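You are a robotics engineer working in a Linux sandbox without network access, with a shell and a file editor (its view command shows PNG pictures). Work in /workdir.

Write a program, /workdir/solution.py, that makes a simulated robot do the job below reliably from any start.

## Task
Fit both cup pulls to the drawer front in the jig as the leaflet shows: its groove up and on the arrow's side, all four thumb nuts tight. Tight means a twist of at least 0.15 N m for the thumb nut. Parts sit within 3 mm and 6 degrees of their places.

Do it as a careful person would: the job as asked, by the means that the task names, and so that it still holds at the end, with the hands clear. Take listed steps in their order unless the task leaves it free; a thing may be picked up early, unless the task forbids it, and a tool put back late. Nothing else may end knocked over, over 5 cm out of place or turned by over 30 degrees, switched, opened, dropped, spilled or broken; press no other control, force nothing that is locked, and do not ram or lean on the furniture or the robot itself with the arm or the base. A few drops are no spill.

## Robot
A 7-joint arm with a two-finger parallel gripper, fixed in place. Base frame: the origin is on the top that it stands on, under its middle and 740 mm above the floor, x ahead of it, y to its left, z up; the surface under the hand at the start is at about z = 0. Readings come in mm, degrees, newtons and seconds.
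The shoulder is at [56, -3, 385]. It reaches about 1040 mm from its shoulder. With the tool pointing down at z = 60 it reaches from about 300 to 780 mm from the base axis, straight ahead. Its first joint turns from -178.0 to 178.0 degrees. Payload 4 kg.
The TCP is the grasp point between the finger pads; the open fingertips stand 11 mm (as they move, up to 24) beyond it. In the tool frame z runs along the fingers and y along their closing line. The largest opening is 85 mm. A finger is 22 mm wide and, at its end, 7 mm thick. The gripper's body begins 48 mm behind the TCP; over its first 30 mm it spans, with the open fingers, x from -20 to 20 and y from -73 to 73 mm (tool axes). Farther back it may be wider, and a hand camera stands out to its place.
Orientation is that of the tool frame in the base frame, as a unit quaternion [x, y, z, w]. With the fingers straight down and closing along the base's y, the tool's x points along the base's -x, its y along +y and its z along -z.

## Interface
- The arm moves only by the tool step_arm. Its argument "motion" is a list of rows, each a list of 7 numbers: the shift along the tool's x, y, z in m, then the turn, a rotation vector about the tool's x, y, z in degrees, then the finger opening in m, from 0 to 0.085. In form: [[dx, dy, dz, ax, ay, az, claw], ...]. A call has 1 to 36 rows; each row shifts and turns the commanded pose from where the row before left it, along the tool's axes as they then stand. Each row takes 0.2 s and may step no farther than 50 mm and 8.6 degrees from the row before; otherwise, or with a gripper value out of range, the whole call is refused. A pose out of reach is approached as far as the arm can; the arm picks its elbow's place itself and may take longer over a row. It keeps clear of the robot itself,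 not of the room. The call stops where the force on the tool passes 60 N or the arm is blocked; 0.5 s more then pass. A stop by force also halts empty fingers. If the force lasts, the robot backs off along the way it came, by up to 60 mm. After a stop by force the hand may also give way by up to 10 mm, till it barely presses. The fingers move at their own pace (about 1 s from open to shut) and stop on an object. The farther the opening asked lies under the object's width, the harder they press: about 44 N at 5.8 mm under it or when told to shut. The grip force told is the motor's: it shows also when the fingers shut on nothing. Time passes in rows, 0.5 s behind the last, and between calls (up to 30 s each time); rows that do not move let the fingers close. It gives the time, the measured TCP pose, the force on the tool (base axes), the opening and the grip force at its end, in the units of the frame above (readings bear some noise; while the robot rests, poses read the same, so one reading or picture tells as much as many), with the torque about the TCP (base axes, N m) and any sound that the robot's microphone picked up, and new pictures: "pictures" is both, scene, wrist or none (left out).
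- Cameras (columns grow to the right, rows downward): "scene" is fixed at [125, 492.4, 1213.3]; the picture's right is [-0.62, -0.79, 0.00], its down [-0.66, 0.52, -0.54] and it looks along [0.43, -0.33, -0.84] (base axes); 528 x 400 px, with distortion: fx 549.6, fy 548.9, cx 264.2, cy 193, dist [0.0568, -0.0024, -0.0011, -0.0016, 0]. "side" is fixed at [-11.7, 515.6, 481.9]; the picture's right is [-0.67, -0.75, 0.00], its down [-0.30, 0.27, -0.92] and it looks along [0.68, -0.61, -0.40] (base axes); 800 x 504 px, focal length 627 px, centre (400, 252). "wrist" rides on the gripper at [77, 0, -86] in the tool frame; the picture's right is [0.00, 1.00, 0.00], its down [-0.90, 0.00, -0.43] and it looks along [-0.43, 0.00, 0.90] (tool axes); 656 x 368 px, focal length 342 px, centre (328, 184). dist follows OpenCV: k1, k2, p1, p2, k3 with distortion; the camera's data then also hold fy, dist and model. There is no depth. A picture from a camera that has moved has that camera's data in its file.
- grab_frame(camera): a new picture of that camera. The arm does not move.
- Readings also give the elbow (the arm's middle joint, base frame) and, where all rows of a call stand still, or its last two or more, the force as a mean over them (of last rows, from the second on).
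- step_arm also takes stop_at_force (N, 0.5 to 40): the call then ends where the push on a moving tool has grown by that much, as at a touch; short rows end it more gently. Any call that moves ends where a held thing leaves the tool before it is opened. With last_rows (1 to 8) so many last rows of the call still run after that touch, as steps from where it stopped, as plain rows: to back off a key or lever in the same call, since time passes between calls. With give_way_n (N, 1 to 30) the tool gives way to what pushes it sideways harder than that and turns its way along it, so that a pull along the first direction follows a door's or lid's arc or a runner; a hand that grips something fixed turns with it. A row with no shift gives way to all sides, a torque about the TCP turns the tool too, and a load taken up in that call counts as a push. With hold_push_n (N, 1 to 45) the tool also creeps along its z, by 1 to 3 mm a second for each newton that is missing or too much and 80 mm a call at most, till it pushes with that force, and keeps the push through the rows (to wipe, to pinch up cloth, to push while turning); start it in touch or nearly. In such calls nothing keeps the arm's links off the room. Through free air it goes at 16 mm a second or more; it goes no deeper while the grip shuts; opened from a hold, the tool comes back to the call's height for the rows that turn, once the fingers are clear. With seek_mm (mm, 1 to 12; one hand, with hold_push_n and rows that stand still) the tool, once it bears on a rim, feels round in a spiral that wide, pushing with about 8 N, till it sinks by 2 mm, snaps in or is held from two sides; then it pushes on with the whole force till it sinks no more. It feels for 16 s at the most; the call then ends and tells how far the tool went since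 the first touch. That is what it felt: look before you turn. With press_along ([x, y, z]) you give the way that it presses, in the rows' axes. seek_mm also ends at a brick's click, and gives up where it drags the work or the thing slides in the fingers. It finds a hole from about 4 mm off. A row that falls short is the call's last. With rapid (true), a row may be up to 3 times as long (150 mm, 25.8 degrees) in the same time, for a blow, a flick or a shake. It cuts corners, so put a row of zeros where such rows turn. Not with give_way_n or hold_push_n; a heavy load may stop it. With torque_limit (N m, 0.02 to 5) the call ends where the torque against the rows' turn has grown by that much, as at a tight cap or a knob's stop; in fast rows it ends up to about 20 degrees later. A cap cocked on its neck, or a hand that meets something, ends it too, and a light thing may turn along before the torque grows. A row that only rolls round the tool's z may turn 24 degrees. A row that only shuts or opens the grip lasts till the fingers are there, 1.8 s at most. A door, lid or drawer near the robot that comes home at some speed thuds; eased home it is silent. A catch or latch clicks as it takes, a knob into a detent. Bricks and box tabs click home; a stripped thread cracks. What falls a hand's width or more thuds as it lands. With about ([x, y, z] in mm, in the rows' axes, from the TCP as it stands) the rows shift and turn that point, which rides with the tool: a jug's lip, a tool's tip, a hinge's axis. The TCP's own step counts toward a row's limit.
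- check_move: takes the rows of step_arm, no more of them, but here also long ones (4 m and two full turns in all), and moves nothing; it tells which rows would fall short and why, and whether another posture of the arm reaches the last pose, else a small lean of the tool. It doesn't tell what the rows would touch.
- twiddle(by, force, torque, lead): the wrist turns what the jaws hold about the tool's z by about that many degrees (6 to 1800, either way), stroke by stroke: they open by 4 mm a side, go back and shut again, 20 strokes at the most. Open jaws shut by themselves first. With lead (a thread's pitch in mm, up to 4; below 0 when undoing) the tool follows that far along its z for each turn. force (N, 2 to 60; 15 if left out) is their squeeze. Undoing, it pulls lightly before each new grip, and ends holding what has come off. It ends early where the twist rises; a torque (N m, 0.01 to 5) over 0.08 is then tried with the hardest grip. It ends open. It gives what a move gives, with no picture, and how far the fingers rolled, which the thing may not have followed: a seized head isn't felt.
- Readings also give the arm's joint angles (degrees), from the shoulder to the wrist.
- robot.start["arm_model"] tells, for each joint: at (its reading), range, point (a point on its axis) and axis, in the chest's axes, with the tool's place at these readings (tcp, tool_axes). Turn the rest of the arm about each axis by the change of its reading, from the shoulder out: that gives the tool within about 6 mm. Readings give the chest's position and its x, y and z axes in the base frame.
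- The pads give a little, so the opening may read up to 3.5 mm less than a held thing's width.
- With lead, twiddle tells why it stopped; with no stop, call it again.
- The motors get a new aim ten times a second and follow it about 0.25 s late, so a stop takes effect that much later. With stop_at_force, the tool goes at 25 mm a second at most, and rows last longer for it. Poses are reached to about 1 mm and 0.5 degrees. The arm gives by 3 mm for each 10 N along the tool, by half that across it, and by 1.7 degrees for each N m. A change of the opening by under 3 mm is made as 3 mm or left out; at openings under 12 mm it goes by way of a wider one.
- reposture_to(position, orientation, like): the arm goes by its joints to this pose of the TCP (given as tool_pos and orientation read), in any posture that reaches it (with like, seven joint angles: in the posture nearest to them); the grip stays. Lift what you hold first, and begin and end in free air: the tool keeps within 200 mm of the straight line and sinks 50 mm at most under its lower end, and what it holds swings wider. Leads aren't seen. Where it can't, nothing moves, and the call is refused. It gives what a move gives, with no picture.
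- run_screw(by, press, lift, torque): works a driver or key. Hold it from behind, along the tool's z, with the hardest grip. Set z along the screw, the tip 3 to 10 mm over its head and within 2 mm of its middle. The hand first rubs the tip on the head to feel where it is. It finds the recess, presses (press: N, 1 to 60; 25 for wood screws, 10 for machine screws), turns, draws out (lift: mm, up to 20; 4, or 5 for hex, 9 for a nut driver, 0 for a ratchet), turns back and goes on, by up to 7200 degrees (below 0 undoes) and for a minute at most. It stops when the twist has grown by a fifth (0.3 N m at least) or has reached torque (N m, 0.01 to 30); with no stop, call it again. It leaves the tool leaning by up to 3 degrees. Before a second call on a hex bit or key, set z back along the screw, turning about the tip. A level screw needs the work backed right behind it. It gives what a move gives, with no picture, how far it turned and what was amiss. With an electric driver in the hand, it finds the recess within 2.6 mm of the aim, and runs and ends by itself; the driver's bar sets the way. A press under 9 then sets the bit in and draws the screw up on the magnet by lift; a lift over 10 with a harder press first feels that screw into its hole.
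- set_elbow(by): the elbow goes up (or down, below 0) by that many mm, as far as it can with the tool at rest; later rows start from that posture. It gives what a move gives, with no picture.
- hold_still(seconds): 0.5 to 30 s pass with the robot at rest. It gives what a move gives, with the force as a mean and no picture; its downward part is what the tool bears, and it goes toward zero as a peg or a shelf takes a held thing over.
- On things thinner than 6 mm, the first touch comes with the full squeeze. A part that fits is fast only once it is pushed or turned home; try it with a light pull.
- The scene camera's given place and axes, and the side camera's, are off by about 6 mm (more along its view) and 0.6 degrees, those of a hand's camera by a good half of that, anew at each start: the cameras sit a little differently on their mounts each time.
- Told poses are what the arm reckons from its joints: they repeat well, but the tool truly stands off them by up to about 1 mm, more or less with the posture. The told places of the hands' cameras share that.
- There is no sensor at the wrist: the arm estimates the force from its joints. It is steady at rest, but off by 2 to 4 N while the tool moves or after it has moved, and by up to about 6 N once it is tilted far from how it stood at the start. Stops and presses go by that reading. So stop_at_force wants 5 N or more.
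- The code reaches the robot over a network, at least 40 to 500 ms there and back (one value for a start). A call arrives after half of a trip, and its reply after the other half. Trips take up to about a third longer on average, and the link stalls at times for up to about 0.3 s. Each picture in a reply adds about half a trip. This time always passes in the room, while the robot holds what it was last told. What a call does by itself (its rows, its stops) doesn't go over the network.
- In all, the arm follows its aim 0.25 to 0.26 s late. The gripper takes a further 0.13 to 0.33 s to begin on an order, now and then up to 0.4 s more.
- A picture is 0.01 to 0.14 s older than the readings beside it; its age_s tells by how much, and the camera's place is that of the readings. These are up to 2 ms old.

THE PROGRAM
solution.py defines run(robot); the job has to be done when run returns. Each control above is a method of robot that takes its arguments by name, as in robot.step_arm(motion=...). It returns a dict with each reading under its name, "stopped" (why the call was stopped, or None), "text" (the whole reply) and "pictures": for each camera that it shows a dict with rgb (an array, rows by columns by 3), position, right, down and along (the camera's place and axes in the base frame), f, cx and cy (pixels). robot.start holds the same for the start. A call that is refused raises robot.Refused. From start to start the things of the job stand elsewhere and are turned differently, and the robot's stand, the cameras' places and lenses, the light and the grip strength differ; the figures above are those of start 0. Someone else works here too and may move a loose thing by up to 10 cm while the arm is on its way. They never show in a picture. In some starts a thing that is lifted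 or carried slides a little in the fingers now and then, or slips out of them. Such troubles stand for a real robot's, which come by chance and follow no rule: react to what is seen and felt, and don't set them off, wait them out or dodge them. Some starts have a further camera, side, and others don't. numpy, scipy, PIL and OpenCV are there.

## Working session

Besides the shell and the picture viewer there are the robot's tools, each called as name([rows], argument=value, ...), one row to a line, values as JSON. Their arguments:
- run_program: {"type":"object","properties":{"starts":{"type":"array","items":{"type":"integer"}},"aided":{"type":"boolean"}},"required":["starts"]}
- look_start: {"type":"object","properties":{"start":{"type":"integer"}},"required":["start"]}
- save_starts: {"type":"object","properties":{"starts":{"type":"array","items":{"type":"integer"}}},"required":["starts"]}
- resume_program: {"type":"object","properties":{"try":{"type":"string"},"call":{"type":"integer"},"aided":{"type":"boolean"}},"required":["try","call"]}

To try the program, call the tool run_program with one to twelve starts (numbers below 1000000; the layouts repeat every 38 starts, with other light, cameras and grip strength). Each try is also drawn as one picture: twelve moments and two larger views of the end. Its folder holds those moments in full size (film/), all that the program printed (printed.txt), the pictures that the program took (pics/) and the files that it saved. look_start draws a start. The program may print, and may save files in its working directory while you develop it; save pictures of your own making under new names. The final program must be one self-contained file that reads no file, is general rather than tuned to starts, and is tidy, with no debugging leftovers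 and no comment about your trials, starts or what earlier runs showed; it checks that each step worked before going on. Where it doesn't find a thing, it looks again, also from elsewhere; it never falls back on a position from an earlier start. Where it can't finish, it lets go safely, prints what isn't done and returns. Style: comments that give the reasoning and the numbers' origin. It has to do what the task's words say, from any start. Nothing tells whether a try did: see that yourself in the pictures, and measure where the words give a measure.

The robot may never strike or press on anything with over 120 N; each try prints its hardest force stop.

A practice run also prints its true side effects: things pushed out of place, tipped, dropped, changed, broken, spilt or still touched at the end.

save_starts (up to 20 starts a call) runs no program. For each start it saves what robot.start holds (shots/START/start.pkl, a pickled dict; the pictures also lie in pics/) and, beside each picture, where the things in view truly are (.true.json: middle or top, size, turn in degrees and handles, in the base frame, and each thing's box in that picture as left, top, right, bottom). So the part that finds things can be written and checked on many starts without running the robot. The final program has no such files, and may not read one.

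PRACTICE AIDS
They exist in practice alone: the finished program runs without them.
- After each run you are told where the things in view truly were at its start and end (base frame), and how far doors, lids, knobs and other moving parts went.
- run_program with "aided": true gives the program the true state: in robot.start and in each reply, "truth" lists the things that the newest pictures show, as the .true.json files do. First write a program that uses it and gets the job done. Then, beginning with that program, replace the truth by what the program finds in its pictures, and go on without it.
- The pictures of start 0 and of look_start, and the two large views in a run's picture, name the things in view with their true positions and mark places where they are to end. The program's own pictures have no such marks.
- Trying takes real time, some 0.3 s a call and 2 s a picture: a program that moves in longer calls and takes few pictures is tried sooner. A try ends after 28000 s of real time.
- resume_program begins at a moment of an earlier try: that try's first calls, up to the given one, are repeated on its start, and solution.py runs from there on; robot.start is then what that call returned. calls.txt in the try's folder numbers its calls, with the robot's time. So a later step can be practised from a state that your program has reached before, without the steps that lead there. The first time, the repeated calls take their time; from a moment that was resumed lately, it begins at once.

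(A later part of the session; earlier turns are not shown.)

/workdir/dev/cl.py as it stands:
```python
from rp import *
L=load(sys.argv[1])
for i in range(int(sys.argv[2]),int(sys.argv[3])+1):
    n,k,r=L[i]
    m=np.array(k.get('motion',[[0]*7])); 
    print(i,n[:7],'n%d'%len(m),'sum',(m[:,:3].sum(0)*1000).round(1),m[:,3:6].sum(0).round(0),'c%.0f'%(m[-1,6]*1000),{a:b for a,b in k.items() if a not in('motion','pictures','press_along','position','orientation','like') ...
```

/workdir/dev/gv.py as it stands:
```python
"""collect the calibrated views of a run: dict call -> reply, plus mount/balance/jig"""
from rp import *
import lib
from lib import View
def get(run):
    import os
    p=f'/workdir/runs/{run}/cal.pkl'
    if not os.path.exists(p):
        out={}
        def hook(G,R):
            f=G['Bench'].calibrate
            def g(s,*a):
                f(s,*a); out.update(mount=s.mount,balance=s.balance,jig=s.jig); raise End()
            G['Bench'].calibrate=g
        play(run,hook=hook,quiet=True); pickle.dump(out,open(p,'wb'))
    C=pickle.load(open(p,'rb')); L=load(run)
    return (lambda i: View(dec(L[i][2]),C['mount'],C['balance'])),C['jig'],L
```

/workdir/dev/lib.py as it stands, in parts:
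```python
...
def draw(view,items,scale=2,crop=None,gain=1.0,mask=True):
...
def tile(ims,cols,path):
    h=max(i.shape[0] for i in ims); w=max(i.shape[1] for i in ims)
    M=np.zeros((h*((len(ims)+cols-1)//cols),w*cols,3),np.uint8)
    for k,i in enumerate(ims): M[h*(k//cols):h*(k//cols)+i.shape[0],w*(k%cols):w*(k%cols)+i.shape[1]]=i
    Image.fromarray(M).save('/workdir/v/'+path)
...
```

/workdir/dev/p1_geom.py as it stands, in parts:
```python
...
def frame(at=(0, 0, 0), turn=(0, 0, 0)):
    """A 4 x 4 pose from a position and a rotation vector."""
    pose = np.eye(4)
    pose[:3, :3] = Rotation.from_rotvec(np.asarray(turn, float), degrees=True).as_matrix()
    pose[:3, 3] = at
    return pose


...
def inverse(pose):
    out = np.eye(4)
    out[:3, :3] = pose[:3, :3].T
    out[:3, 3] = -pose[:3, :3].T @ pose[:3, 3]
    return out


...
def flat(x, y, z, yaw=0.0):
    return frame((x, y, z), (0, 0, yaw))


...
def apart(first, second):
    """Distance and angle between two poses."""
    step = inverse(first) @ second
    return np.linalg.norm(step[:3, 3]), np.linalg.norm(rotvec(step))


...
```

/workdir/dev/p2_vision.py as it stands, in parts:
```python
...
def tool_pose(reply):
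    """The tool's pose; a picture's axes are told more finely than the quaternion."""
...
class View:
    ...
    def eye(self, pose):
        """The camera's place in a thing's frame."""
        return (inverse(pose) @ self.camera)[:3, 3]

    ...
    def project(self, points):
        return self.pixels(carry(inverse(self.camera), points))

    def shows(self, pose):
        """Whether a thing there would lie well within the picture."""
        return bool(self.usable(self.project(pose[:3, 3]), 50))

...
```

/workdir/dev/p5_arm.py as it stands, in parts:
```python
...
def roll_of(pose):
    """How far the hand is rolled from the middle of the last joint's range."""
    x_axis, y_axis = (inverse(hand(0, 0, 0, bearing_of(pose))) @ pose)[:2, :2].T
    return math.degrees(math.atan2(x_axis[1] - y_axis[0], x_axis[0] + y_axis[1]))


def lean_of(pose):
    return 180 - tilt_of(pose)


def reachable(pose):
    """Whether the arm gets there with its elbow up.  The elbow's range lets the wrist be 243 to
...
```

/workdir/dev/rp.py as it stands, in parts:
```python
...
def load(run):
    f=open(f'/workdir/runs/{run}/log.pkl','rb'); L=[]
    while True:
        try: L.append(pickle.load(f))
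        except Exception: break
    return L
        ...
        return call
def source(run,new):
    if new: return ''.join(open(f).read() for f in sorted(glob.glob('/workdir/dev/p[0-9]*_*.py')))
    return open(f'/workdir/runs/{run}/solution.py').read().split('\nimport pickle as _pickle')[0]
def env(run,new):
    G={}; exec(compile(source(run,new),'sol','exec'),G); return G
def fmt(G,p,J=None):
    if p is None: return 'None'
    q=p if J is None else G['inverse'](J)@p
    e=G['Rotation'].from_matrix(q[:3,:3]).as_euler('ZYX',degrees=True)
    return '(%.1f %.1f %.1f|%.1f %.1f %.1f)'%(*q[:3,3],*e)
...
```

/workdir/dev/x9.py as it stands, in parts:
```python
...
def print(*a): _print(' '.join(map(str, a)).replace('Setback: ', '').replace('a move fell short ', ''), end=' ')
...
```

run_program(starts=[17,18,20,21,22,23], aided=true)

```text
start 17: the program ran to its end; ended at 677 s after 215 calls; force stops 0; side effects: none; picture: runs/022_start17/film.png
truly, at the start (base frame, mm): drawer front middle [650.0, -193.0, 27.0], turned -180.0 degrees; copper cup pull middle [915.0, -140.0, 41.0], turned -180.0 degrees; copper cup pull middle [915.0, -25.0, 41.0], turned -180.0 degrees; thick washer middle [415.0, -160.0, 19.0], turned -180.0 degrees; thick washer middle [355.0, -160.0, 19.0], turned -180.0 degrees; thick washer middle [415.0, -105.0, 19.0], turned -180.0 degrees; thick washer middle [355.0, -105.0, 19.0], turned -180.0 degrees; thumb nut middle [415.0, -35.0, 16.0], turned 180.0 degrees; thumb nut middle [355.0, -35.0, 16.0], turned 180.0 degrees; thumb nut middle [399.0, 36.0, 16.0], turned -154.0 degrees; thumb nut middle [342.0, 23.0, 16.0], turned -19.0 degrees; pull jig middle [650.0, -90.0, 32.0], turned -180.0 degrees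; drawer project board middle [650.0, -70.0, 19.0], turned -180.0 degrees
truly, at the end (base frame, mm): drawer front middle [651.0, -91.0, 63.0], turned 180.0 degrees; copper cup pull middle [726.0, -90.0, 57.0], turned -180.0 degrees; copper cup pull middle [576.0, -90.0, 57.0], turned -180.0 degrees; thick washer middle [757.0, -96.0, 72.0], turned 156.0 degrees; thick washer middle [580.0, -154.0, 17.0], turned 123.0 degrees; thick washer middle [636.0, -135.0, 17.0], turned -9.0 degrees; thick washer middle [693.0, -97.0, 72.0], turned 178.0 degrees; thumb nut middle [415.0, -35.0, 16.0], turned -180.0 degrees; thumb nut middle [355.0, -35.0, 16.0], turned -180.0 degrees; thumb nut middle [399.0, 36.0, 16.0], turned -154.0 degrees; thumb nut middle [342.0, 23.0, 16.0], turned -19.0 degrees
(DROP pull). the way to the drawer front at +0 mm along the jig is barred. (DROP sher). (DROP sher). (out of reach). (out of reach). (out of reach). (out of reach). (out of reach). Stopped: 6 tries have failed. Not done: 2 x washer to fit, 4 x thumb nut to fit, 4 x thumb nut to tighten.

start 18: the program ran to its end; ended at 571 s after 143 calls; force stops 0; side effects: none; picture: runs/022_start18/film.png
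truly, at the start (base frame, mm): drawer front middle [600.0, -193.0, 27.0], turned -180.0 degrees; copper cup pull middle [865.0, -140.0, 41.0], turned -180.0 degrees; copper cup pull middle [865.0, -25.0, 41.0], turned -180.0 degrees; thick washer middle [365.0, -160.0, 19.0], turned -180.0 degrees; thick washer middle [305.0, -160.0, 19.0], turned -180.0 degrees; thick washer middle [365.0, -105.0, 19.0], turned -180.0 degrees; thick washer middle [305.0, -105.0, 19.0], turned -180.0 degrees; thumb nut middle [365.0, -35.0, 16.0], turned 180.0 degrees; thumb nut middle [305.0, -35.0, 16.0], turned 180.0 degrees; thumb nut middle [365.0, 25.0, 16.0], turned 180.0 degrees; thumb nut middle [303.0, 10.0, 16.0], turned -90.0 degrees
truly, at the end (base frame, mm): drawer front middle [600.0, -193.0, 27.0], turned -180.0 degrees; copper cup pull middle [674.0, -90.0, 57.0], turned -180.0 degrees; copper cup pull middle [807.0, -93.0, 34.0], turned 179.0 degrees; thick washer middle [365.0, -160.0, 19.0], turned -180.0 degrees; thick washer middle [305.0, -160.0, 19.0], turned -180.0 degrees; thick washer middle [365.0, -105.0, 19.0], turned -180.0 degrees; thick washer middle [305.0, -105.0, 19.0], turned -180.0 degrees; thumb nut middle [365.0, -35.0, 16.0], turned -180.0 degrees; thumb nut middle [305.0, -35.0, 16.0], turned -180.0 degrees; thumb nut middle [365.0, 25.0, 16.0], turned -180.0 degrees; thumb nut middle [303.0, 10.0, 16.0], turned -90.0 degrees
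(DROP pull). no loose pull can be found and taken. no loose pull can be found and taken. no loose pull can be found and taken. no loose pull can be found and taken. no loose pull can be found and taken. Stopped: 6 tries have failed. Not done: 1 x pull to fit, 1 x drawer front to fit, 4 x washer to fit, 4 x thumb nut to fit, 4 x thumb nut to tighten.

start 20: the program ran to its end; ended at 674 s after 158 calls; force stops 0; side effects: none; picture: runs/022_start20/film.png
truly, at the start (base frame, mm): drawer front middle [600.0, -143.0, 27.0], turned -180.0 degrees; copper cup pull middle [865.0, -90.0, 41.0], turned -180.0 degrees; copper cup pull middle [865.0, 25.0, 41.0], turned -180.0 degrees; thick washer middle [365.0, -110.0, 19.0], turned -180.0 degrees; thick washer middle [305.0, -110.0, 19.0], turned -180.0 degrees; thick washer middle [365.0, -55.0, 19.0], turned -180.0 degrees; thick washer middle [305.0, -55.0, 19.0], turned -180.0 degrees; thumb nut middle [365.0, 15.0, 16.0], turned 180.0 degrees; thumb nut middle [305.0, 15.0, 16.0], turned 180.0 degrees; thumb nut middle [365.0, 75.0, 16.0], turned 180.0 degrees; thumb nut middle [305.0, 75.0, 16.0], turned 180.0 degrees; drawer leaflet middle [677.0, -368.0, 133.0], turned -165.0 degrees
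truly, at the end (base frame, mm): drawer front middle [600.0, -143.0, 27.0], turned -180.0 degrees; copper cup pull middle [809.0, -148.0, 27.0], turned 149.0 degrees; copper cup pull middle [675.0, -40.0, 57.0], turned 180.0 degrees; thick washer middle [365.0, -110.0, 19.0], turned -180.0 degrees; thick washer middle [305.0, -110.0, 19.0], turned -180.0 degrees; thick washer middle [365.0, -55.0, 19.0], turned -180.0 degrees; thick washer middle [305.0, -55.0, 19.0], turned -180.0 degrees; thumb nut middle [365.0, 15.0, 16.0], turned -180.0 degrees; thumb nut middle [305.0, 15.0, 16.0], turned -180.0 degrees; thumb nut middle [365.0, 75.0, 16.0], turned -180.0 degrees; thumb nut middle [305.0, 75.0, 16.0], turned -180.0 degrees
(DROP pull). no loose pull can be found and taken. no loose pull can be found and taken. no loose pull can be found and taken. no loose pull can be found and taken. no loose pull can be found and taken. no loose pull can be found and taken. Stopped: 6 tries have failed. Not done: 1 x pull to fit, 1 x drawer front to fit, 4 x washer to fit, 4 x thumb nut to fit, 4 x thumb nut to tighten.

start 21: the program ran to its end; ended at 844 s after 253 calls; force stops 0; side effects: none; picture: runs/022_start21/film.png
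truly, at the start (base frame, mm): drawer front middle [600.0, -193.0, 27.0], turned -180.0 degrees; copper cup pull middle [865.0, -140.0, 41.0], turned -180.0 degrees; copper cup pull middle [865.0, -25.0, 41.0], turned -180.0 degrees; thick washer middle [365.0, -160.0, 19.0], turned -180.0 degrees; thick washer middle [305.0, -160.0, 19.0], turned -180.0 degrees; thick washer middle [365.0, -105.0, 19.0], turned -180.0 degrees; thick washer middle [305.0, -105.0, 19.0], turned -180.0 degrees; thumb nut middle [365.0, -35.0, 16.0], turned 180.0 degrees; thumb nut middle [305.0, -35.0, 16.0], turned 180.0 degrees; thumb nut middle [365.0, 25.0, 16.0], turned 180.0 degrees; thumb nut middle [300.0, 14.0, 16.0], turned 81.0 degrees; drawer leaflet middle [568.0, -390.0, 133.0], turned -175.0 degrees; pull jig middle [600.0, -90.0, 32.0], turned -180.0 degrees; drawer project board middle [600.0, -70.0, 19.0], turned -180.0 degrees
truly, at the end (base frame, mm): drawer front middle [601.0, -89.0, 63.0], turned -180.0 degrees; copper cup pull middle [526.0, -90.0, 57.0], turned -180.0 degrees; copper cup pull middle [676.0, -90.0, 57.0], turned -180.0 degrees; thick washer middle [708.0, -96.0, 72.0], turned 179.0 degrees; thick washer middle [557.0, -96.0, 72.0], turned 179.0 degrees; thick washer middle [630.0, -133.0, 17.0], turned -172.0 degrees; thick washer middle [644.0, -96.0, 72.0], turned -180.0 degrees; thumb nut middle [365.0, -35.0, 16.0], turned 180.0 degrees; thumb nut middle [305.0, -35.0, 16.0], turned 180.0 degrees; thumb nut middle [365.0, 25.0, 16.0], turned 180.0 degrees; thumb nut middle [300.0, 14.0, 16.0], turned 81.0 degrees
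(DROP pull). the pull isn't seen where it was. the pull isn't seen where it was. (DROP pull). (DROP sher). (out of reach). (out of reach). (out of reach). (out of reach). (out of reach). (out of reach). Stopped: 6 tries have failed. Not done: 1 x washer to fit, 4 x thumb nut to fit, 4 x thumb nut to tighten.

start 22: the program ran to its end; ended at 999 s after 227 calls; force stops 0; side effects: none; picture: runs/022_start22/film.png
truly, at the start (base frame, mm): drawer front middle [650.0, -143.0, 27.0], turned -180.0 degrees; copper cup pull middle [915.0, -90.0, 41.0], turned -180.0 degrees; copper cup pull middle [915.0, 25.0, 41.0], turned -180.0 degrees; thick washer middle [415.0, -110.0, 19.0], turned -180.0 degrees; thick washer middle [355.0, -110.0, 19.0], turned -180.0 degrees; thick washer middle [415.0, -55.0, 19.0], turned -180.0 degrees; thick washer middle [355.0, -55.0, 19.0], turned -180.0 degrees; thumb nut middle [415.0, 15.0, 16.0], turned 180.0 degrees; thumb nut middle [355.0, 15.0, 16.0], turned 180.0 degrees; thumb nut middle [415.0, 75.0, 16.0], turned 180.0 degrees; thumb nut middle [355.0, 75.0, 16.0], turned 180.0 degrees; pull jig middle [650.0, -40.0, 32.0], turned -180.0 degrees; drawer project board middle [650.0, -20.0, 19.0], turned -180.0 degrees
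truly, at the end (base frame, mm): drawer front middle [651.0, -40.0, 63.0], turned -180.0 degrees; copper cup pull middle [726.0, -40.0, 57.0], turned -180.0 degrees; copper cup pull middle [575.0, -40.0, 57.0], turned 180.0 degrees; thick washer middle [758.0, -46.0, 72.0], turned 162.0 degrees; thick washer middle [694.0, -46.0, 72.0], turned 165.0 degrees; thick washer middle [499.0, -47.0, 27.0], turned 175.0 degrees; thick washer middle [500.0, -119.0, 17.0], turned -62.0 degrees; thumb nut middle [415.0, 15.0, 16.0], turned 180.0 degrees; thumb nut middle [355.0, 15.0, 16.0], turned 180.0 degrees; thumb nut middle [415.0, 75.0, 16.0], turned 180.0 degrees; thumb nut middle [355.0, 75.0, 16.0], turned 180.0 degrees
(DROP sher). (DROP sher). the fingers didn't close on the washer as meant. (out of reach). (out of reach). (out of reach). (out of reach). (out of reach). Stopped: 6 tries have failed. Not done: 2 x washer to fit, 4 x thumb nut to fit, 4 x thumb nut to tighten.

start 23: the program ran to its end; ended at 582 s after 183 calls; force stops 0; side effects: none; picture: runs/022_start23/film.png
truly, at the start (base frame, mm): drawer front middle [650.0, -193.0, 27.0], turned -180.0 degrees; copper cup pull middle [915.0, -140.0, 41.0], turned -180.0 degrees; copper cup pull middle [915.0, -25.0, 41.0], turned -180.0 degrees; thick washer middle [415.0, -160.0, 19.0], turned -180.0 degrees; thick washer middle [355.0, -160.0, 19.0], turned -180.0 degrees; thick washer middle [415.0, -105.0, 19.0], turned -180.0 degrees; thick washer middle [355.0, -105.0, 19.0], turned -180.0 degrees; thumb nut middle [415.0, -35.0, 16.0], turned 180.0 degrees; thumb nut middle [355.0, -35.0, 16.0], turned 180.0 degrees; thumb nut middle [428.0, 37.0, 16.0], turned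 158.0 degrees; thumb nut middle [355.0, 25.0, 16.0], turned 180.0 degrees; drawer leaflet middle [728.0, -396.0, 133.0], turned -168.0 degrees
truly, at the end (base frame, mm): drawer front middle [650.0, -90.0, 63.0], turned 180.0 degrees; copper cup pull middle [726.0, -90.0, 57.0], turned -180.0 degrees; copper cup pull middle [576.0, -90.0, 57.0], turned -180.0 degrees; thick washer middle [473.0, -161.0, 17.0], turned 176.0 degrees; thick washer middle [608.0, -96.0, 72.0], turned 165.0 degrees; thick washer middle [757.0, -97.0, 72.0], turned 165.0 degrees; thick washer middle [693.0, -97.0, 72.0], turned 165.0 degrees; thumb nut middle [415.0, -35.0, 16.0], turned 180.0 degrees; thumb nut middle [355.0, -35.0, 16.0], turned 180.0 degrees; thumb nut middle [428.0, 37.0, 16.0], turned 158.0 degrees; thumb nut middle [355.0, 25.0, 16.0], turned -180.0 degrees
(DROP pull). (DROP sher). (out of reach). (out of reach). (out of reach). (out of reach). (out of reach). (out of reach). Stopped: 6 tries have failed. Not done: 1 x washer to fit, 4 x thumb nut to fit, 4 x thumb nut to tighten.
```

```bash
cd /workdir/dev; cat > lastv.py <<'E'
"""python lastv.py run:x,y,z ... : best close views of a spot"""
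import gv
from lib import *
ims=[]
for a in sys.argv[1:]:
    run,p=a.split(':'); p=np.array(list(map(float,p.split(',')))); half=int(p[3]) if len(p)>3 else 50; p=p[:3]
    V,jig,L=gv.get(run); c=[]
    for i in range(len(L)-1,0,-1):
        r=L[i][2]
        if r.get('pictures'):
            T=[t for t in r.get('truth',[]) if np.linalg.norm(t['centre']-p)<4]
            if T:
                v=V(i)
                if v.shows(flat(*p)): c.append((np.linalg.norm(v.eye(flat(*p))),i,T[0]))
    c.sort(key=lambda t:t[0]); 
    if not c: print(a,'not seen'); continue
    print(a,(inverse(jig)@flat(*p))[:3,3].round(),'tilt',c[0][2]['tilt'],[(i,round(d)) for d,i,_ in c[:6]])
    for d,i,_ in (c[0],c[len(c)//3]):
        v=V(i); u,y=v.project(p).astype(int); ims.append(draw(v,[],120/half,(max(u-half,0),max(y-half,0),u+half,y+half),1.2,mask=False))
tile(ims,6,'a.png')
E
python lastv.py 022_start17:580,-154,17 022_start17:636,-135,17 022_start21:630,-133,17 022_start22:500,-119,17 022_start22:499,-47,27 022_start23:473,-161,17 022_start18:807,-93,34,120 022_start20:809,-148,27,120
```

```text
022_start17:580,-154,17 [-70. -64.  17.] tilt 90 [(186, 205), (183, 225), (184, 226), (185, 256), (203, 279), (198, 279)]
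022_start17:636,-135,17 [-14. -45.  17.] tilt 112 [(154, 187), (186, 190), (132, 202), (152, 205), (184, 206), (151, 207)]
022_start21:630,-133,17 [ 30. -43.  16.] tilt 90 [(151, 185), (149, 211), (176, 219), (148, 220), (177, 221), (231, 243)]
022_start22:500,-119,17 [-150.  -79.   17.] tilt 90 [(181, 160), (194, 186), (193, 192), (179, 193), (142, 196), (178, 210)]
022_start22:499,-47,27 [-151.   -7.   27.] tilt 0 [(196, 179), (193, 207), (194, 210), (195, 246), (205, 268), (208, 278)]
022_start23:473,-161,17 [-177.  -71.   17.] tilt 90 [(166, 184), (163, 205), (164, 206), (113, 217), (110, 229), (111, 239)]
022_start18:807,-93,34,120 [207.  -5.  32.] tilt 117 [(53, 224), (50, 237), (55, 248), (108, 248), (73, 248), (91, 249)]
022_start20:809,-148,27,120 [ 209. -108.   27.] tilt 113 [(29, 227), (26, 238), (106, 247), (124, 247), (88, 248), (52, 248)]
```

View /workdir/v/a.png

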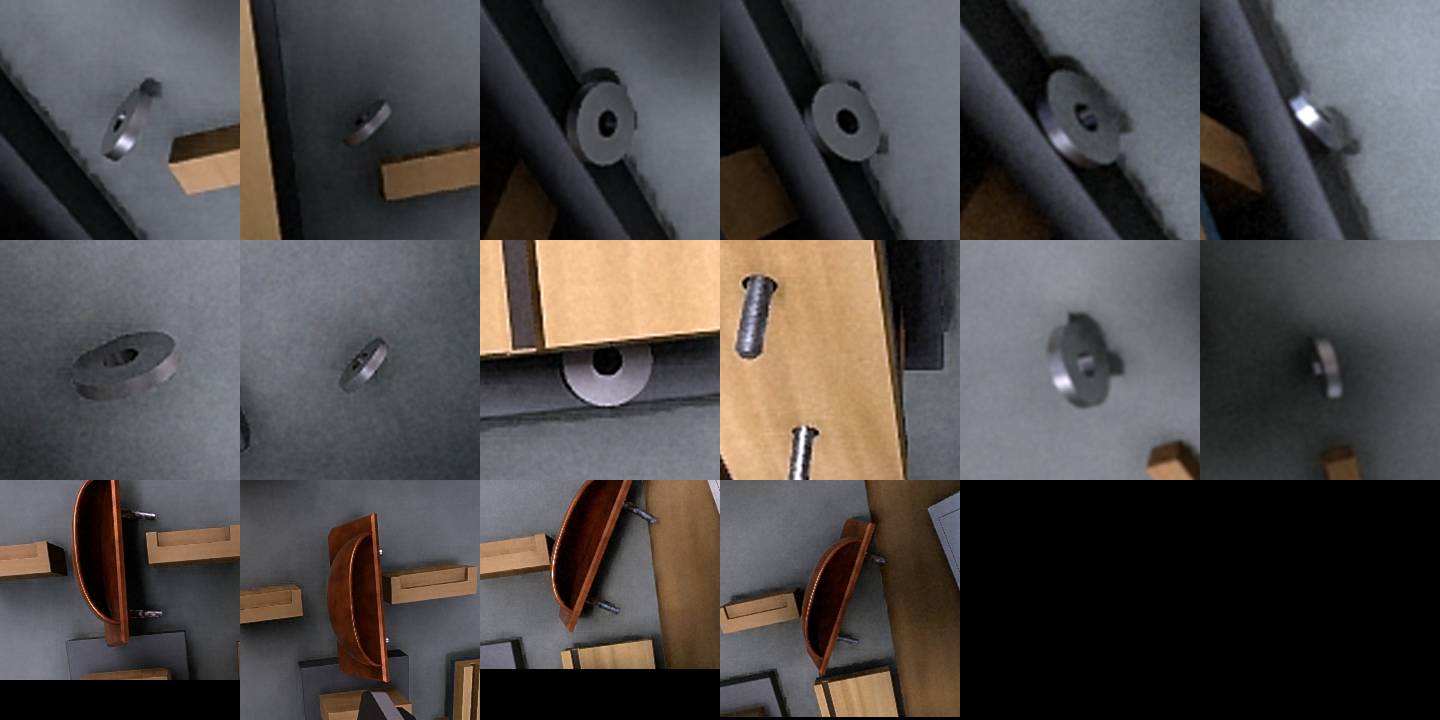

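```bash
cd /workdir/dev; cat > cl2.py <<'E'
from rp import *
import lib
for run in sys.argv[1:]:
    L=load(run); n=0
    for i in range(2,len(L)):
        nm,k,r=L[i]
        if nm!='step_arm' or r['stopped'] or 'stop_at_force' in k: continue
        p=lib.tool_pose(L[i-1][2]); way=[]
        for row in k['motion']: p=p@lib.frame(np.array(row[:3])*1000,row[3:6]); way.append(p)
        d=lib.apart(p,lib.tool_pose(r))
        if max(d)>6:
            n+=1
            if n<3: print(run,i,'from',np.array(L[i-1][2]['tool_pos']),'goal',p[:3,3],'lean %.0f roll %.0f'%(lib.lean_of(p),lib.roll_of(p)),lib.reachable(p),'unreach',sum(not lib.reachable(w) for w in way),'at',np.array(r['tool_pos']),'off %.0f %.0f'%d,np.array(r['joint angles']).round())
E
python cl2.py 022_start17 022_start21 022_start22 022_start23; sed -i "s/.split('\\\\nimport pickle as _pickle')\[0\]/.split('\\\\nimport pickle as _pickle')[0].split('\\\\nimport random as _random')[0]/" rp.py; grep -n "_pickle" rp.py
```

```text
022_start17 108 from [745.  -91.7 129.3] goal [745.59 -91.26 379.51] lean 1 roll -0 False unreach 3 at [744.3 -92.3 327.1] off 52 1 [ -8.  68. -12.   4.  12. 107.  -0.]
022_start17 197 from [189.2  27.4 166.3] goal [ 26.59 -74.76 153.35] lean 50 roll -97 True unreach 13 at [183.4  23.4 158.6] off 185 72 [-24.  31. -25. 145.   9.  28. -26.]
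022_start21 222 from [192.9  35.9 165.1] goal [ 29.69 -73.2  157.53] lean 50 roll -98 True unreach 13 at [185.   30.  160.1] off 186 71 [-21.  30. -24. 145.   7.  28. -23.]
022_start21 235 from [ 530.5 -228.1  107.7] goal [-174.46 -170.55  115.11] lean 0 roll -13 True unreach 25 at [ 351.8 -213.7  107.8] off 528 75 [-42.  43. -17. 145. -32. -35.   4.]
022_start22 213 from [241.7 131.  154. ] goal [-68.91 -28.45 109.27] lean 30 roll -31 True unreach 23 at [211.5 115.8 119.9] off 316 155 [ 19.  40. -38. 145.  69.  31. -53.]
022_start22 216 from [752.5 -41.7 206.5] goal [-25.96 -27.85 110.06] lean 29 roll -32 False unreach 15 at [272.6 -34.5 108. ] off 299 49 [-61.  45. -30. 145.  14.   4. -57.]
022_start23 160 from [184.4 201.4 275.1] goal [ 433.4  -220.33  116.52] lean 0 roll -9 True unreach 12 at [213.1 152.6 217.2] off 445 71 [  9.   9. -38. 145.  12.  24.  -7.]
022_start23 167 from [ 454.9 -222.2  100.5] goal [-108.97   72.4   165.45] lean 15 roll 20 True unreach 18 at [ 221.  -100.6  101.2] off 378 118 [-63.  41. -20. 145.  23.   7. -82.]
33:    return open(f'/workdir/runs/{run}/solution.py').read().split('\nimport pickle as _pickle')[0].split('\nimport random as _random')[0]
```

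```bash
cd /workdir/dev; python - <<'E'
s=open('rp.py').read()
a=s.index('def source'); b=s.index('def env')
s=s[:a]+'''def source(run,new):
    old=open(f'/workdir/runs/{run}/solution.py').read().split('\\nimport pickle as _pickle')[0]
    if not new: return old
    extra=old[old.index('\\nimport random as _random'):] if '\\nimport random as _random' in old else ''
    return ''.join(open(f).read() for f in sorted(glob.glob('/workdir/dev/p[0-9]*_*.py')))+extra
'''+s[b:]
open('rp.py','w').write(s)
E
(timeout 100 python rp.py 022_start18 2>&1 | grep -v "^   #" | cut -c1-150 | sed -n '7,26p') & (timeout 100 python rp.py 022_start20 2>&1 | grep -v "^   #" | cut -c1-150 | sed -n '7,18p' > /tmp/o2); wait; cat /tmp/o2; python cl.py 022_start17 62 80 | cut -c1-170 | grep -B3 -A1 "stopped"
```

```text
(no output)
```

```bash
cd /workdir/dev; ls; wc -l p*.py; cat mk.sh
```

```text
a1.py
a2.py
a3.py
a4.py
a5.py
a6.py
a7.py
a8.py
b1.py
b2.py
base.py
c1.py
c2.py
c3.py
c4.py
cal.pkl
cal.py
cl.py
cl2.py
data.py
dd.py
e1.py
e2.py
e3.py
ed.py
ed1.py
gv.py
h1.py
h2.py
h3.py
h4.py
h5.py
h6.py
jl.py
lastv.py
lib.py
mk.sh
mont.py
old
oor.py
ortho.py
p1_geom.py
p2_vision.py
p3_parts.py
p4_find.py
p5_arm.py
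p6_kinds.py
p7_bench.py
p8_job.py
pl.py
rb.py
rp.py
sk.py
sl.py
st.py
st2.py
st3.py
st4.py
t1.py
t10.py
t11.py
t12.py
t13.py
t2.py
t3.py
t4.py
t5.py
t6.py
t7.py
t8.py
t9.py
tw.py
v1.py
w2.py
ws.py
x1.py
x2.py
x3.py
x4.py
x5.py
x6.py
x7.py
x8.py
x9.py
xh.py
xl.py
  110 p1_geom.py
  288 p2_vision.py
  104 p3_parts.py
  205 p4_find.py
  139 p5_arm.py
  331 p6_kinds.py
  276 p7_bench.py
  314 p8_job.py
   20 pl.py
 1787 total
#!/bin/bash
# usage: mk.sh experiment.py  -> solution.py = parts + experiment
cd /workdir/dev; cat p[0-9]*_*.py $@ > ../solution.py; python -m py_compile ../solution.py
```

```bash
cd /workdir/dev; cat p1_geom.py p2_vision.py
```

```text
import contextlib
import functools
import itertools
import math
import re
from collections import Counter, namedtuple

import cv2
import numpy as np
from scipy.spatial.transform import Rotation


# ------------------------------------------------------------------ poses (mm, degrees)

def frame(at=(0, 0, 0), turn=(0, 0, 0)):
    """A 4 x 4 pose from a position and a rotation vector."""
    pose = np.eye(4)
    pose[:3, :3] = Rotation.from_rotvec(np.asarray(turn, float), degrees=True).as_matrix()
    pose[:3, 3] = at
    return pose


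def shift(x=0.0, y=0.0, z=0.0):
    return frame((x, y, z))


def turn(x=0.0, y=0.0, z=0.0):
    return frame(turn=(x, y, z))


def inverse(pose):
    out = np.eye(4)
    out[:3, :3] = pose[:3, :3].T
    out[:3, 3] = -pose[:3, :3].T @ pose[:3, 3]
    return out


def carry(pose, points):
    return np.asarray(points, float) @ pose[:3, :3].T + pose[:3, 3]


def rotvec(pose):
    return Rotation.from_matrix(pose[:3, :3]).as_rotvec(degrees=True)


def yaw_of(pose):
    return math.degrees(math.atan2(pose[1, 0], pose[0, 0]))


def tilt_of(pose):
    """How far the pose's z stands off the vertical."""
    return math.degrees(math.acos(np.clip(pose[2, 2], -1, 1)))


def wrap(angle, period=360.0):
    return (angle + period / 2) % period - period / 2


def flat(x, y, z, yaw=0.0):
    return frame((x, y, z), (0, 0, yaw))


def raised(pose, by):
    return shift(z=by) @ pose


def between(first, second, share):
    """The pose that share of the way from one pose to another."""
    pose = first @ frame(turn=share * rotvec(inverse(first) @ second))
    pose[:3, 3] = first[:3, 3] + share * (second[:3, 3] - first[:3, 3])
    return pose


def apart(first, second):
    """Distance and angle between two poses."""
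    step = inverse(first) @ second
    return np.linalg.norm(step[:3, 3]), np.linalg.norm(rotvec(step))


def beside_by(first, second):
    """The level distance between two poses."""
    return np.linalg.norm(first[:2, 3] - second[:2, 3])


def resting(pose, points, floor):
    """The pose at the height at which a body stands on a floor."""
    return raised(pose, floor - carry(pose, points)[:, 2].min())


def box(x, y, z):
    return np.array([(a, b, c) for a in x for b in y for c in z], float)


def filled(points, step):
    """A lattice through the box round some points."""
    return box(*(np.linspace(low, high, 1 + math.ceil((high - low) / step))
                 for low, high in zip(points.min(0), points.max(0))))


def hand(x, y, z, yaw=0.0, lean=0.0):
    """A tool pose with the fingers down.  At yaw 0 they close along y and the camera is on
    the far side, which is the middle of the last joint's range.  A lean points them outward."""
    return flat(x, y, z, yaw) @ turn(y=-lean) @ turn(x=180)


def tip_length(opening):
    """How far the fingertips stand beyond the TCP: they swing on links of 57 mm, from 11 mm
    when open to 24 mm when nearly shut."""
    return math.sqrt(57.0 ** 2 - (opening / 2 - 5.5) ** 2) - 32.8


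# ------------------------------------------------------------------ the hand camera

# The camera's nominal mount (robot data); its axes are the picture's right, down and along.
NOMINAL_MOUNT = shift(77, 0, -86) @ turn(y=-25.5) @ turn(z=90)

# Colour weights that are high on a thing and low beside it; ANY takes an edge of any colours.
LIGHT = (0.7, 0.3, 0.0)
DARK = (-0.7, -0.3, 0.0)
STEEL = (-1.0, 0.0, 1.0)
COPPER = (1.0, -1.5, 0.0)
ANY = (0.0, 0.0, 0.0)


def tool_pose(reply):
    """The tool's pose; a picture's axes are told more finely than the quaternion."""
    pose = np.eye(4)
    picture = (reply.get("pictures") or {}).get("wrist")
    if picture:
        axes = np.array([picture["right"], picture["down"], picture["along"]], float).T
        pose[:3, :3] = Rotation.from_matrix(axes @ NOMINAL_MOUNT[:3, :3].T).as_matrix()
    else:
        pose[:3, :3] = Rotation.from_quat(reply["orientation"]).as_matrix()
    pose[:3, 3] = reply["tool_pos"]
    return pose


def finger_boxes(opening):
    """Pad, finger and knuckle of either side as boxes in the tool frame."""
    tip, half = tip_length(opening), opening / 2
    for side in (-1, 1):
        yield box((-11, 11), (side * half, side * (half + 8)), (tip - 38, tip))
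        yield box((-8, 8), (side * (half + 6), side * (half + 15)), (tip - 45, tip - 12))
        yield box((-19, 19), (side * (half - 1), side * (half + 45)), (tip - 62, tip - 43))


def hues(colours):
    """Redness and yellowness, which don't change with the brightness.  With the mat made grey
    they are 0.3 and 0.4 on wood, 0.7 and 0.7 on copper, 0.25 and 0.75 on brass, 0 on steel."""
    logs = np.log(colours + 5.0)
    return logs[..., 0] - logs[..., 1], logs[..., 1] - logs[..., 2]


class View:
    """A picture of the hand camera with the pose that it was taken from."""

    def __init__(self, reply, mount=NOMINAL_MOUNT, balance=(1, 1, 1), margin=4):
        picture = reply["pictures"]["wrist"]
        self.rgb = picture["rgb"][..., :3].astype(np.float32) * np.float32(balance)
        self.full = 255 * balance[0]
        self.smooth = cv2.GaussianBlur(self.rgb, (0, 0), 0.7)
        self.linear = cv2.GaussianBlur((self.rgb / 255) ** 2.2, (0, 0), 0.7)
        self.focal = picture["f"]
        self.centre = np.array([picture["cx"], picture["cy"]]) - 0.5
        self.tool = tool_pose(reply)
        self.opening = reply["grip_width"]
        self.mount = mount
        self.camera = self.tool @ mount
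        self.free = np.ones(self.rgb.shape[:2], np.uint8)
        for corners in finger_boxes(self.opening):
            self.hide(carry(self.tool, corners), margin)

    def glaring(self, colours):
        """Where the red has run over, so that the hue tells nothing."""
        return colours[..., 0] > 0.95 * self.full

    def eye(self, pose):
        """The camera's place in a thing's frame."""
        return (inverse(pose) @ self.camera)[:3, 3]

    def pixels(self, in_camera):
        return in_camera[..., :2] / np.maximum(in_camera[..., 2:], 1.0) * self.focal + self.centre

    def project(self, points):
        return self.pixels(carry(inverse(self.camera), points))

    def shows(self, pose):
        """Whether a thing there would lie well within the picture."""
        return bool(self.usable(self.project(pose[:3, 3]), 50))

    def in_line(self, first, second):
        return np.linalg.norm(self.project(first[:3, 3]) - self.project(second[:3, 3])) < 8

    def tells_apart(self, first, second, points):
        """Whether a body looks different at two poses, by more than a fit's own error."""
        here, there = (self.project(carry(pose, points)) for pose in (first, second))
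        seen = self.usable(here) | self.usable(there)
        return seen.any() and np.linalg.norm(here - there, axis=1)[seen].mean() > 2

    def on_plane(self, pixel, z):
        """Where the ray through a pixel meets the level plane at height z."""
        ray = self.camera[:3, :3] @ np.append((np.asarray(pixel) - self.centre) / self.focal, 1)
        return self.camera[:3, 3] + ray * (z - self.camera[2, 3]) / ray[2]

    def along_sight(self, pose, rise):
        """A pose that much higher which lies at the same place in the picture."""
        sight = self.camera[:3, 3] - pose[:3, 3]
        return shift(*sight * rise / sight[2]) @ pose

    def outline(self, points):
        return cv2.convexHull(np.round(np.clip(self.project(points), -4e3, 4e3)).astype(np.int32))

    def hide(self, points, margin=3):
        """Takes what lies behind this convex body out of use."""
        hull = self.outline(points)
        cv2.fillConvexPoly(self.free, hull, 0)
        cv2.polylines(self.free, [hull], True, 0, 2 * margin)

    def usable(self, pixels, border=2):
        rows, columns = self.free.shape
        u, v = np.round(pixels[..., 0]).astype(int), np.round(pixels[..., 1]).astype(int)
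        inside = (u >= border) & (u < columns - border) & (v >= border) & (v < rows - border)
        return inside & (self.free[np.clip(v, 0, rows - 1), np.clip(u, 0, columns - 1)] > 0)

    def sample(self, pixels, image=None):
        grid = np.ascontiguousarray(pixels, np.float32).reshape(-1, pixels.shape[-2], 2)
        values = cv2.remap(self.smooth if image is None else image, grid, None,
                           cv2.INTER_LINEAR, borderMode=cv2.BORDER_REPLICATE)
        return values.reshape(pixels.shape[:-1] + values.shape[2:])

    def plan(self, middle, half, z, scale):
        """The level plane at height z as seen from above (columns along x, rows along y):
        colours, where they are valid, and the place of the first pixel."""
        half = np.broadcast_to(half, 2)
        xs, ys = (m + np.arange(-h, h, 1 / scale) for m, h in zip(middle, half))
        points = np.stack([*np.meshgrid(xs, ys), np.full((len(ys), len(xs)), z)], -1)
        pixels = self.project(points)
        return self.sample(pixels), self.usable(pixels), np.array([xs[0], ys[0]])


# ------------------------------------------------------------------ fitting edge models
# An edge model is an array with a row for each sample: point, direction and colour weights.
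# Seen from the camera, the thing lies to the left of the direction.

# How many pixels far an edge is sought, round by round, after a good or a rough guess.
NEAR = (6, 4, 2.5, 1.5)
FAR = (12, 9, 6, 4, 2.5, 1.5)


def line(a, b, tone, step=2.0, trim=1.0):
    a, b = np.asarray(a, float), np.asarray(b, float)
    length = np.linalg.norm(b - a)
    along = np.linspace(trim, length - trim, max(2, round(length / step)))[:, None]
    direction = (b - a) / length
    return np.hstack([a + along * direction, np.tile([*direction, *tone], (len(along), 1))])


def polygon(corners, z, tone, step=2.0, skip=()):
    """The sides of a level face whose corners run counterclockwise."""
    count = len(corners)
    return np.vstack([line((*corners[i], z), (*corners[(i + 1) % count], z), tone, step)
                      for i in range(count) if i not in skip])


def circle(x, y, z, radius, tone, count=24, start=0.0, span=360.0):
    angle = np.radians(start + (np.arange(count) + 0.5) * span / count)
    cos, sin, one = np.cos(angle), np.sin(angle), np.ones(count)
    return np.column_stack([x + radius * cos, y + radius * sin, z * one, -sin, cos, 0 * one,
                            np.outer(one, tone)])


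def silhouette(body, eye, tone, step=2.0):
    """The outline of a convex body (a cloud of points) as seen from the eye."""
    corners = body[cv2.convexHull(as_seen(body, body, eye), returnPoints=False)[:, 0]]
    sides = np.roll(corners, -1, 0) - corners
    lengths = np.linalg.norm(sides, axis=1)
    ends = np.cumsum(lengths)
    count = round(ends[-1] / step)
    along = (np.arange(count) + 0.5) * ends[-1] / count
    side = np.searchsorted(ends, along)
    direction = sides[side] / lengths[side, None]
    points = corners[side] + direction * (along - ends[side] + lengths[side])[:, None]
    return np.hstack([points, direction, np.tile(tone, (count, 1))])


def as_seen(points, body, eye):
    """Points in the plane through the body that faces the eye."""
    back = eye - body.mean(0)
    distance = np.linalg.norm(back)
    axes = Rotation.align_vectors([back], [(0, 0, 1)])[0].as_matrix()
    local = (points - eye) @ axes
    return np.float32(local[:, :2] * distance / np.maximum(-local[:, 2:], 1.0))


def beside(edges, body, eye, margin=1.0):
    """The edges that the eye doesn't see in line with a convex body."""
    hull = cv2.convexHull(as_seen(body, body, eye))[:, 0]
    sides = np.roll(hull, -1, 0) - hull
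    outward = sides[:, ::-1] * (1, -1) / np.linalg.norm(sides, axis=1, keepdims=True)
    outside = as_seen(edges[:, :3], body, eye) @ outward.T - (hull * outward).sum(1)
    return edges[outside.max(1) > margin]


def turned_body(x, y, *rings):
    """A body that is round about an upright axis, from its radius at some heights."""
    return np.vstack([circle(x, y, z, radius, ANY, 36)[:, :3] for radius, z in rings])


def moved(pose, edges):
    return np.hstack([carry(pose, edges[:, :3]), edges[:, 3:6] @ pose[:3, :3].T, edges[:, 6:]])


def find_edges(view, to_camera, edges, reach):
    """Looks across each model edge, up to reach pixels far, for the picture's edge.  Gives
    the samples in sight, the pixels found, their normals and the contrast there."""
    seen = moved(to_camera, edges)
    at = view.pixels(seen[:, :3])
    along = view.pixels(seen[:, :3] + 0.1 * seen[:, 3:6]) - at
    along /= np.linalg.norm(along, axis=1, keepdims=True) + 1e-9
    inward = np.column_stack([along[:, 1], -along[:, 0]])
    keep = (seen[:, 2] > 20) & view.usable(at + 2 * inward) & view.usable(at - 2 * inward)
    edges, at, along, inward = edges[keep], at[keep], along[keep], inward[keep]
    if not len(edges):
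        return edges, at, inward, np.zeros(0)
    steps = np.arange(-reach - 2.5, reach + 2.51, 0.5)
    across = at[:, None] + steps[None, :, None] * inward[:, None]
    profile = sum(view.sample(across + k * along[:, None]) for k in (-1, 0, 1)) / 3
    rise = profile[:, 4:] - profile[:, :-4]
    tone = edges[:, 6:]
    slope = np.where(tone.any(1)[:, None], np.einsum("nsc,nc->ns", rise, tone),
                     np.linalg.norm(rise, axis=2) / 1.7)
    # Contrast is what exceeds the grain, against the brightness nearby; so it holds in shadow.
    slope = (slope - 2.5) / (profile.mean((1, 2))[:, None] + 15)
    steps = steps[2:-2]
    peak = (slope[:, 3:-3] >= slope[:, 2:-4]) & (slope[:, 3:-3] >= slope[:, 4:-2])
    contrast = np.where(peak, np.clip(slope[:, 3:-3], 0, None), 0)
    best = np.argmax(contrast * np.exp(-0.5 * (steps[3:-3] / reach) ** 2), 1)
    rows = np.arange(len(edges))
    # The lens blurs light, not picture values: the edge's middle is found in linear light.
    light = sum(view.sample(across + k * along[:, None], view.linear) for k in (-1, 0, 1))
    window = (light[:, 4:] - light[:, :-4])[rows[:, None], best[:, None] + np.arange(7)]
    window = np.einsum("nsc,nc->ns", window, window[:, 3])
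    top = np.argmax(window[:, 1:-1], 1) + 1
    before, middle, after = (window[rows, top + k] for k in (-1, 0, 1))
    fine = np.clip((after - before) / np.maximum(2 * middle - before - after, 1e-12), -1, 1)
    offset = steps[best + top] + 0.25 * fine
    return edges, at + offset[:, None] * inward, inward, contrast[rows, best]


def fit(groups, spread, reaches, faint=0.05):
    """Robust least squares of edge models on pictures.  A group is a view, a model (an array,
    or a function of the camera's place in the model's frame) and a function that gives the
    model's pose in the camera's frame from the unknowns.  These start at zero and are
    expected within spread.  Gives the unknowns and, for each group, how many samples are in
    sight and how many of them lie within a pixel of an edge."""
    spread = np.asarray(spread, float)
    unknown = np.zeros(len(spread))
    for reach in reaches:
        found = []
        for view, model, place in groups:
            pose = place(unknown)
            edges = model(inverse(pose)[:3, 3]) if callable(model) else model
            found.append(find_edges(view, pose, edges, reach))

        def misses(values):
            return [((view.pixels(carry(place(values), edges[:, :3])) - at) * normal).sum(1)
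                    for (view, _, place), (edges, at, normal, _) in zip(groups, found)]

        trust = np.clip(np.concatenate([f[3] for f in found]) / faint - 0.5, 0, 2) / 2
        miss = np.concatenate(misses(unknown))
        slopes = np.column_stack([(np.concatenate(misses(unknown + 1e-3 * step)) - miss) / 1e-3
                                  for step in np.diag(spread)])
        change = np.zeros(len(spread))
        for width in (reach, reach / 2, reach / 3, reach / 3, reach / 3):
            weight = trust / (1 + ((miss + slopes @ change) / width) ** 2) ** 2
            weighted = slopes.T * weight
            change = -np.linalg.solve(weighted @ slopes + np.eye(len(spread)),
                                      weighted @ miss + unknown / spread)
        unknown = unknown + change * spread
    support = [(len(miss), int(np.sum((np.abs(miss) < 1.0) & (f[3] > faint))))
               for miss, f in zip(misses(unknown), found)]
    return unknown, support


def fit_pose(views, model, guess, spread, reaches=NEAR, axes=None):
    """Fits a thing's pose; spread is the room along and about its own axes, or the given ones.
    Gives the pose, the share of the samples in sight that agree, and how many do."""
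    axes = guess if axes is None else axes
    last = inverse(axes) @ guess

    def placer(first):
        return lambda values: first @ frame(values[:3], values[3:]) @ last

    values, support = fit([(view, model, placer(inverse(view.camera) @ axes)) for view in views],
                          np.maximum(spread, 1e-4), reaches)
    in_sight, agree = np.sum(support, 0)
    return placer(axes)(values), agree / max(in_sight, 1), agree
```

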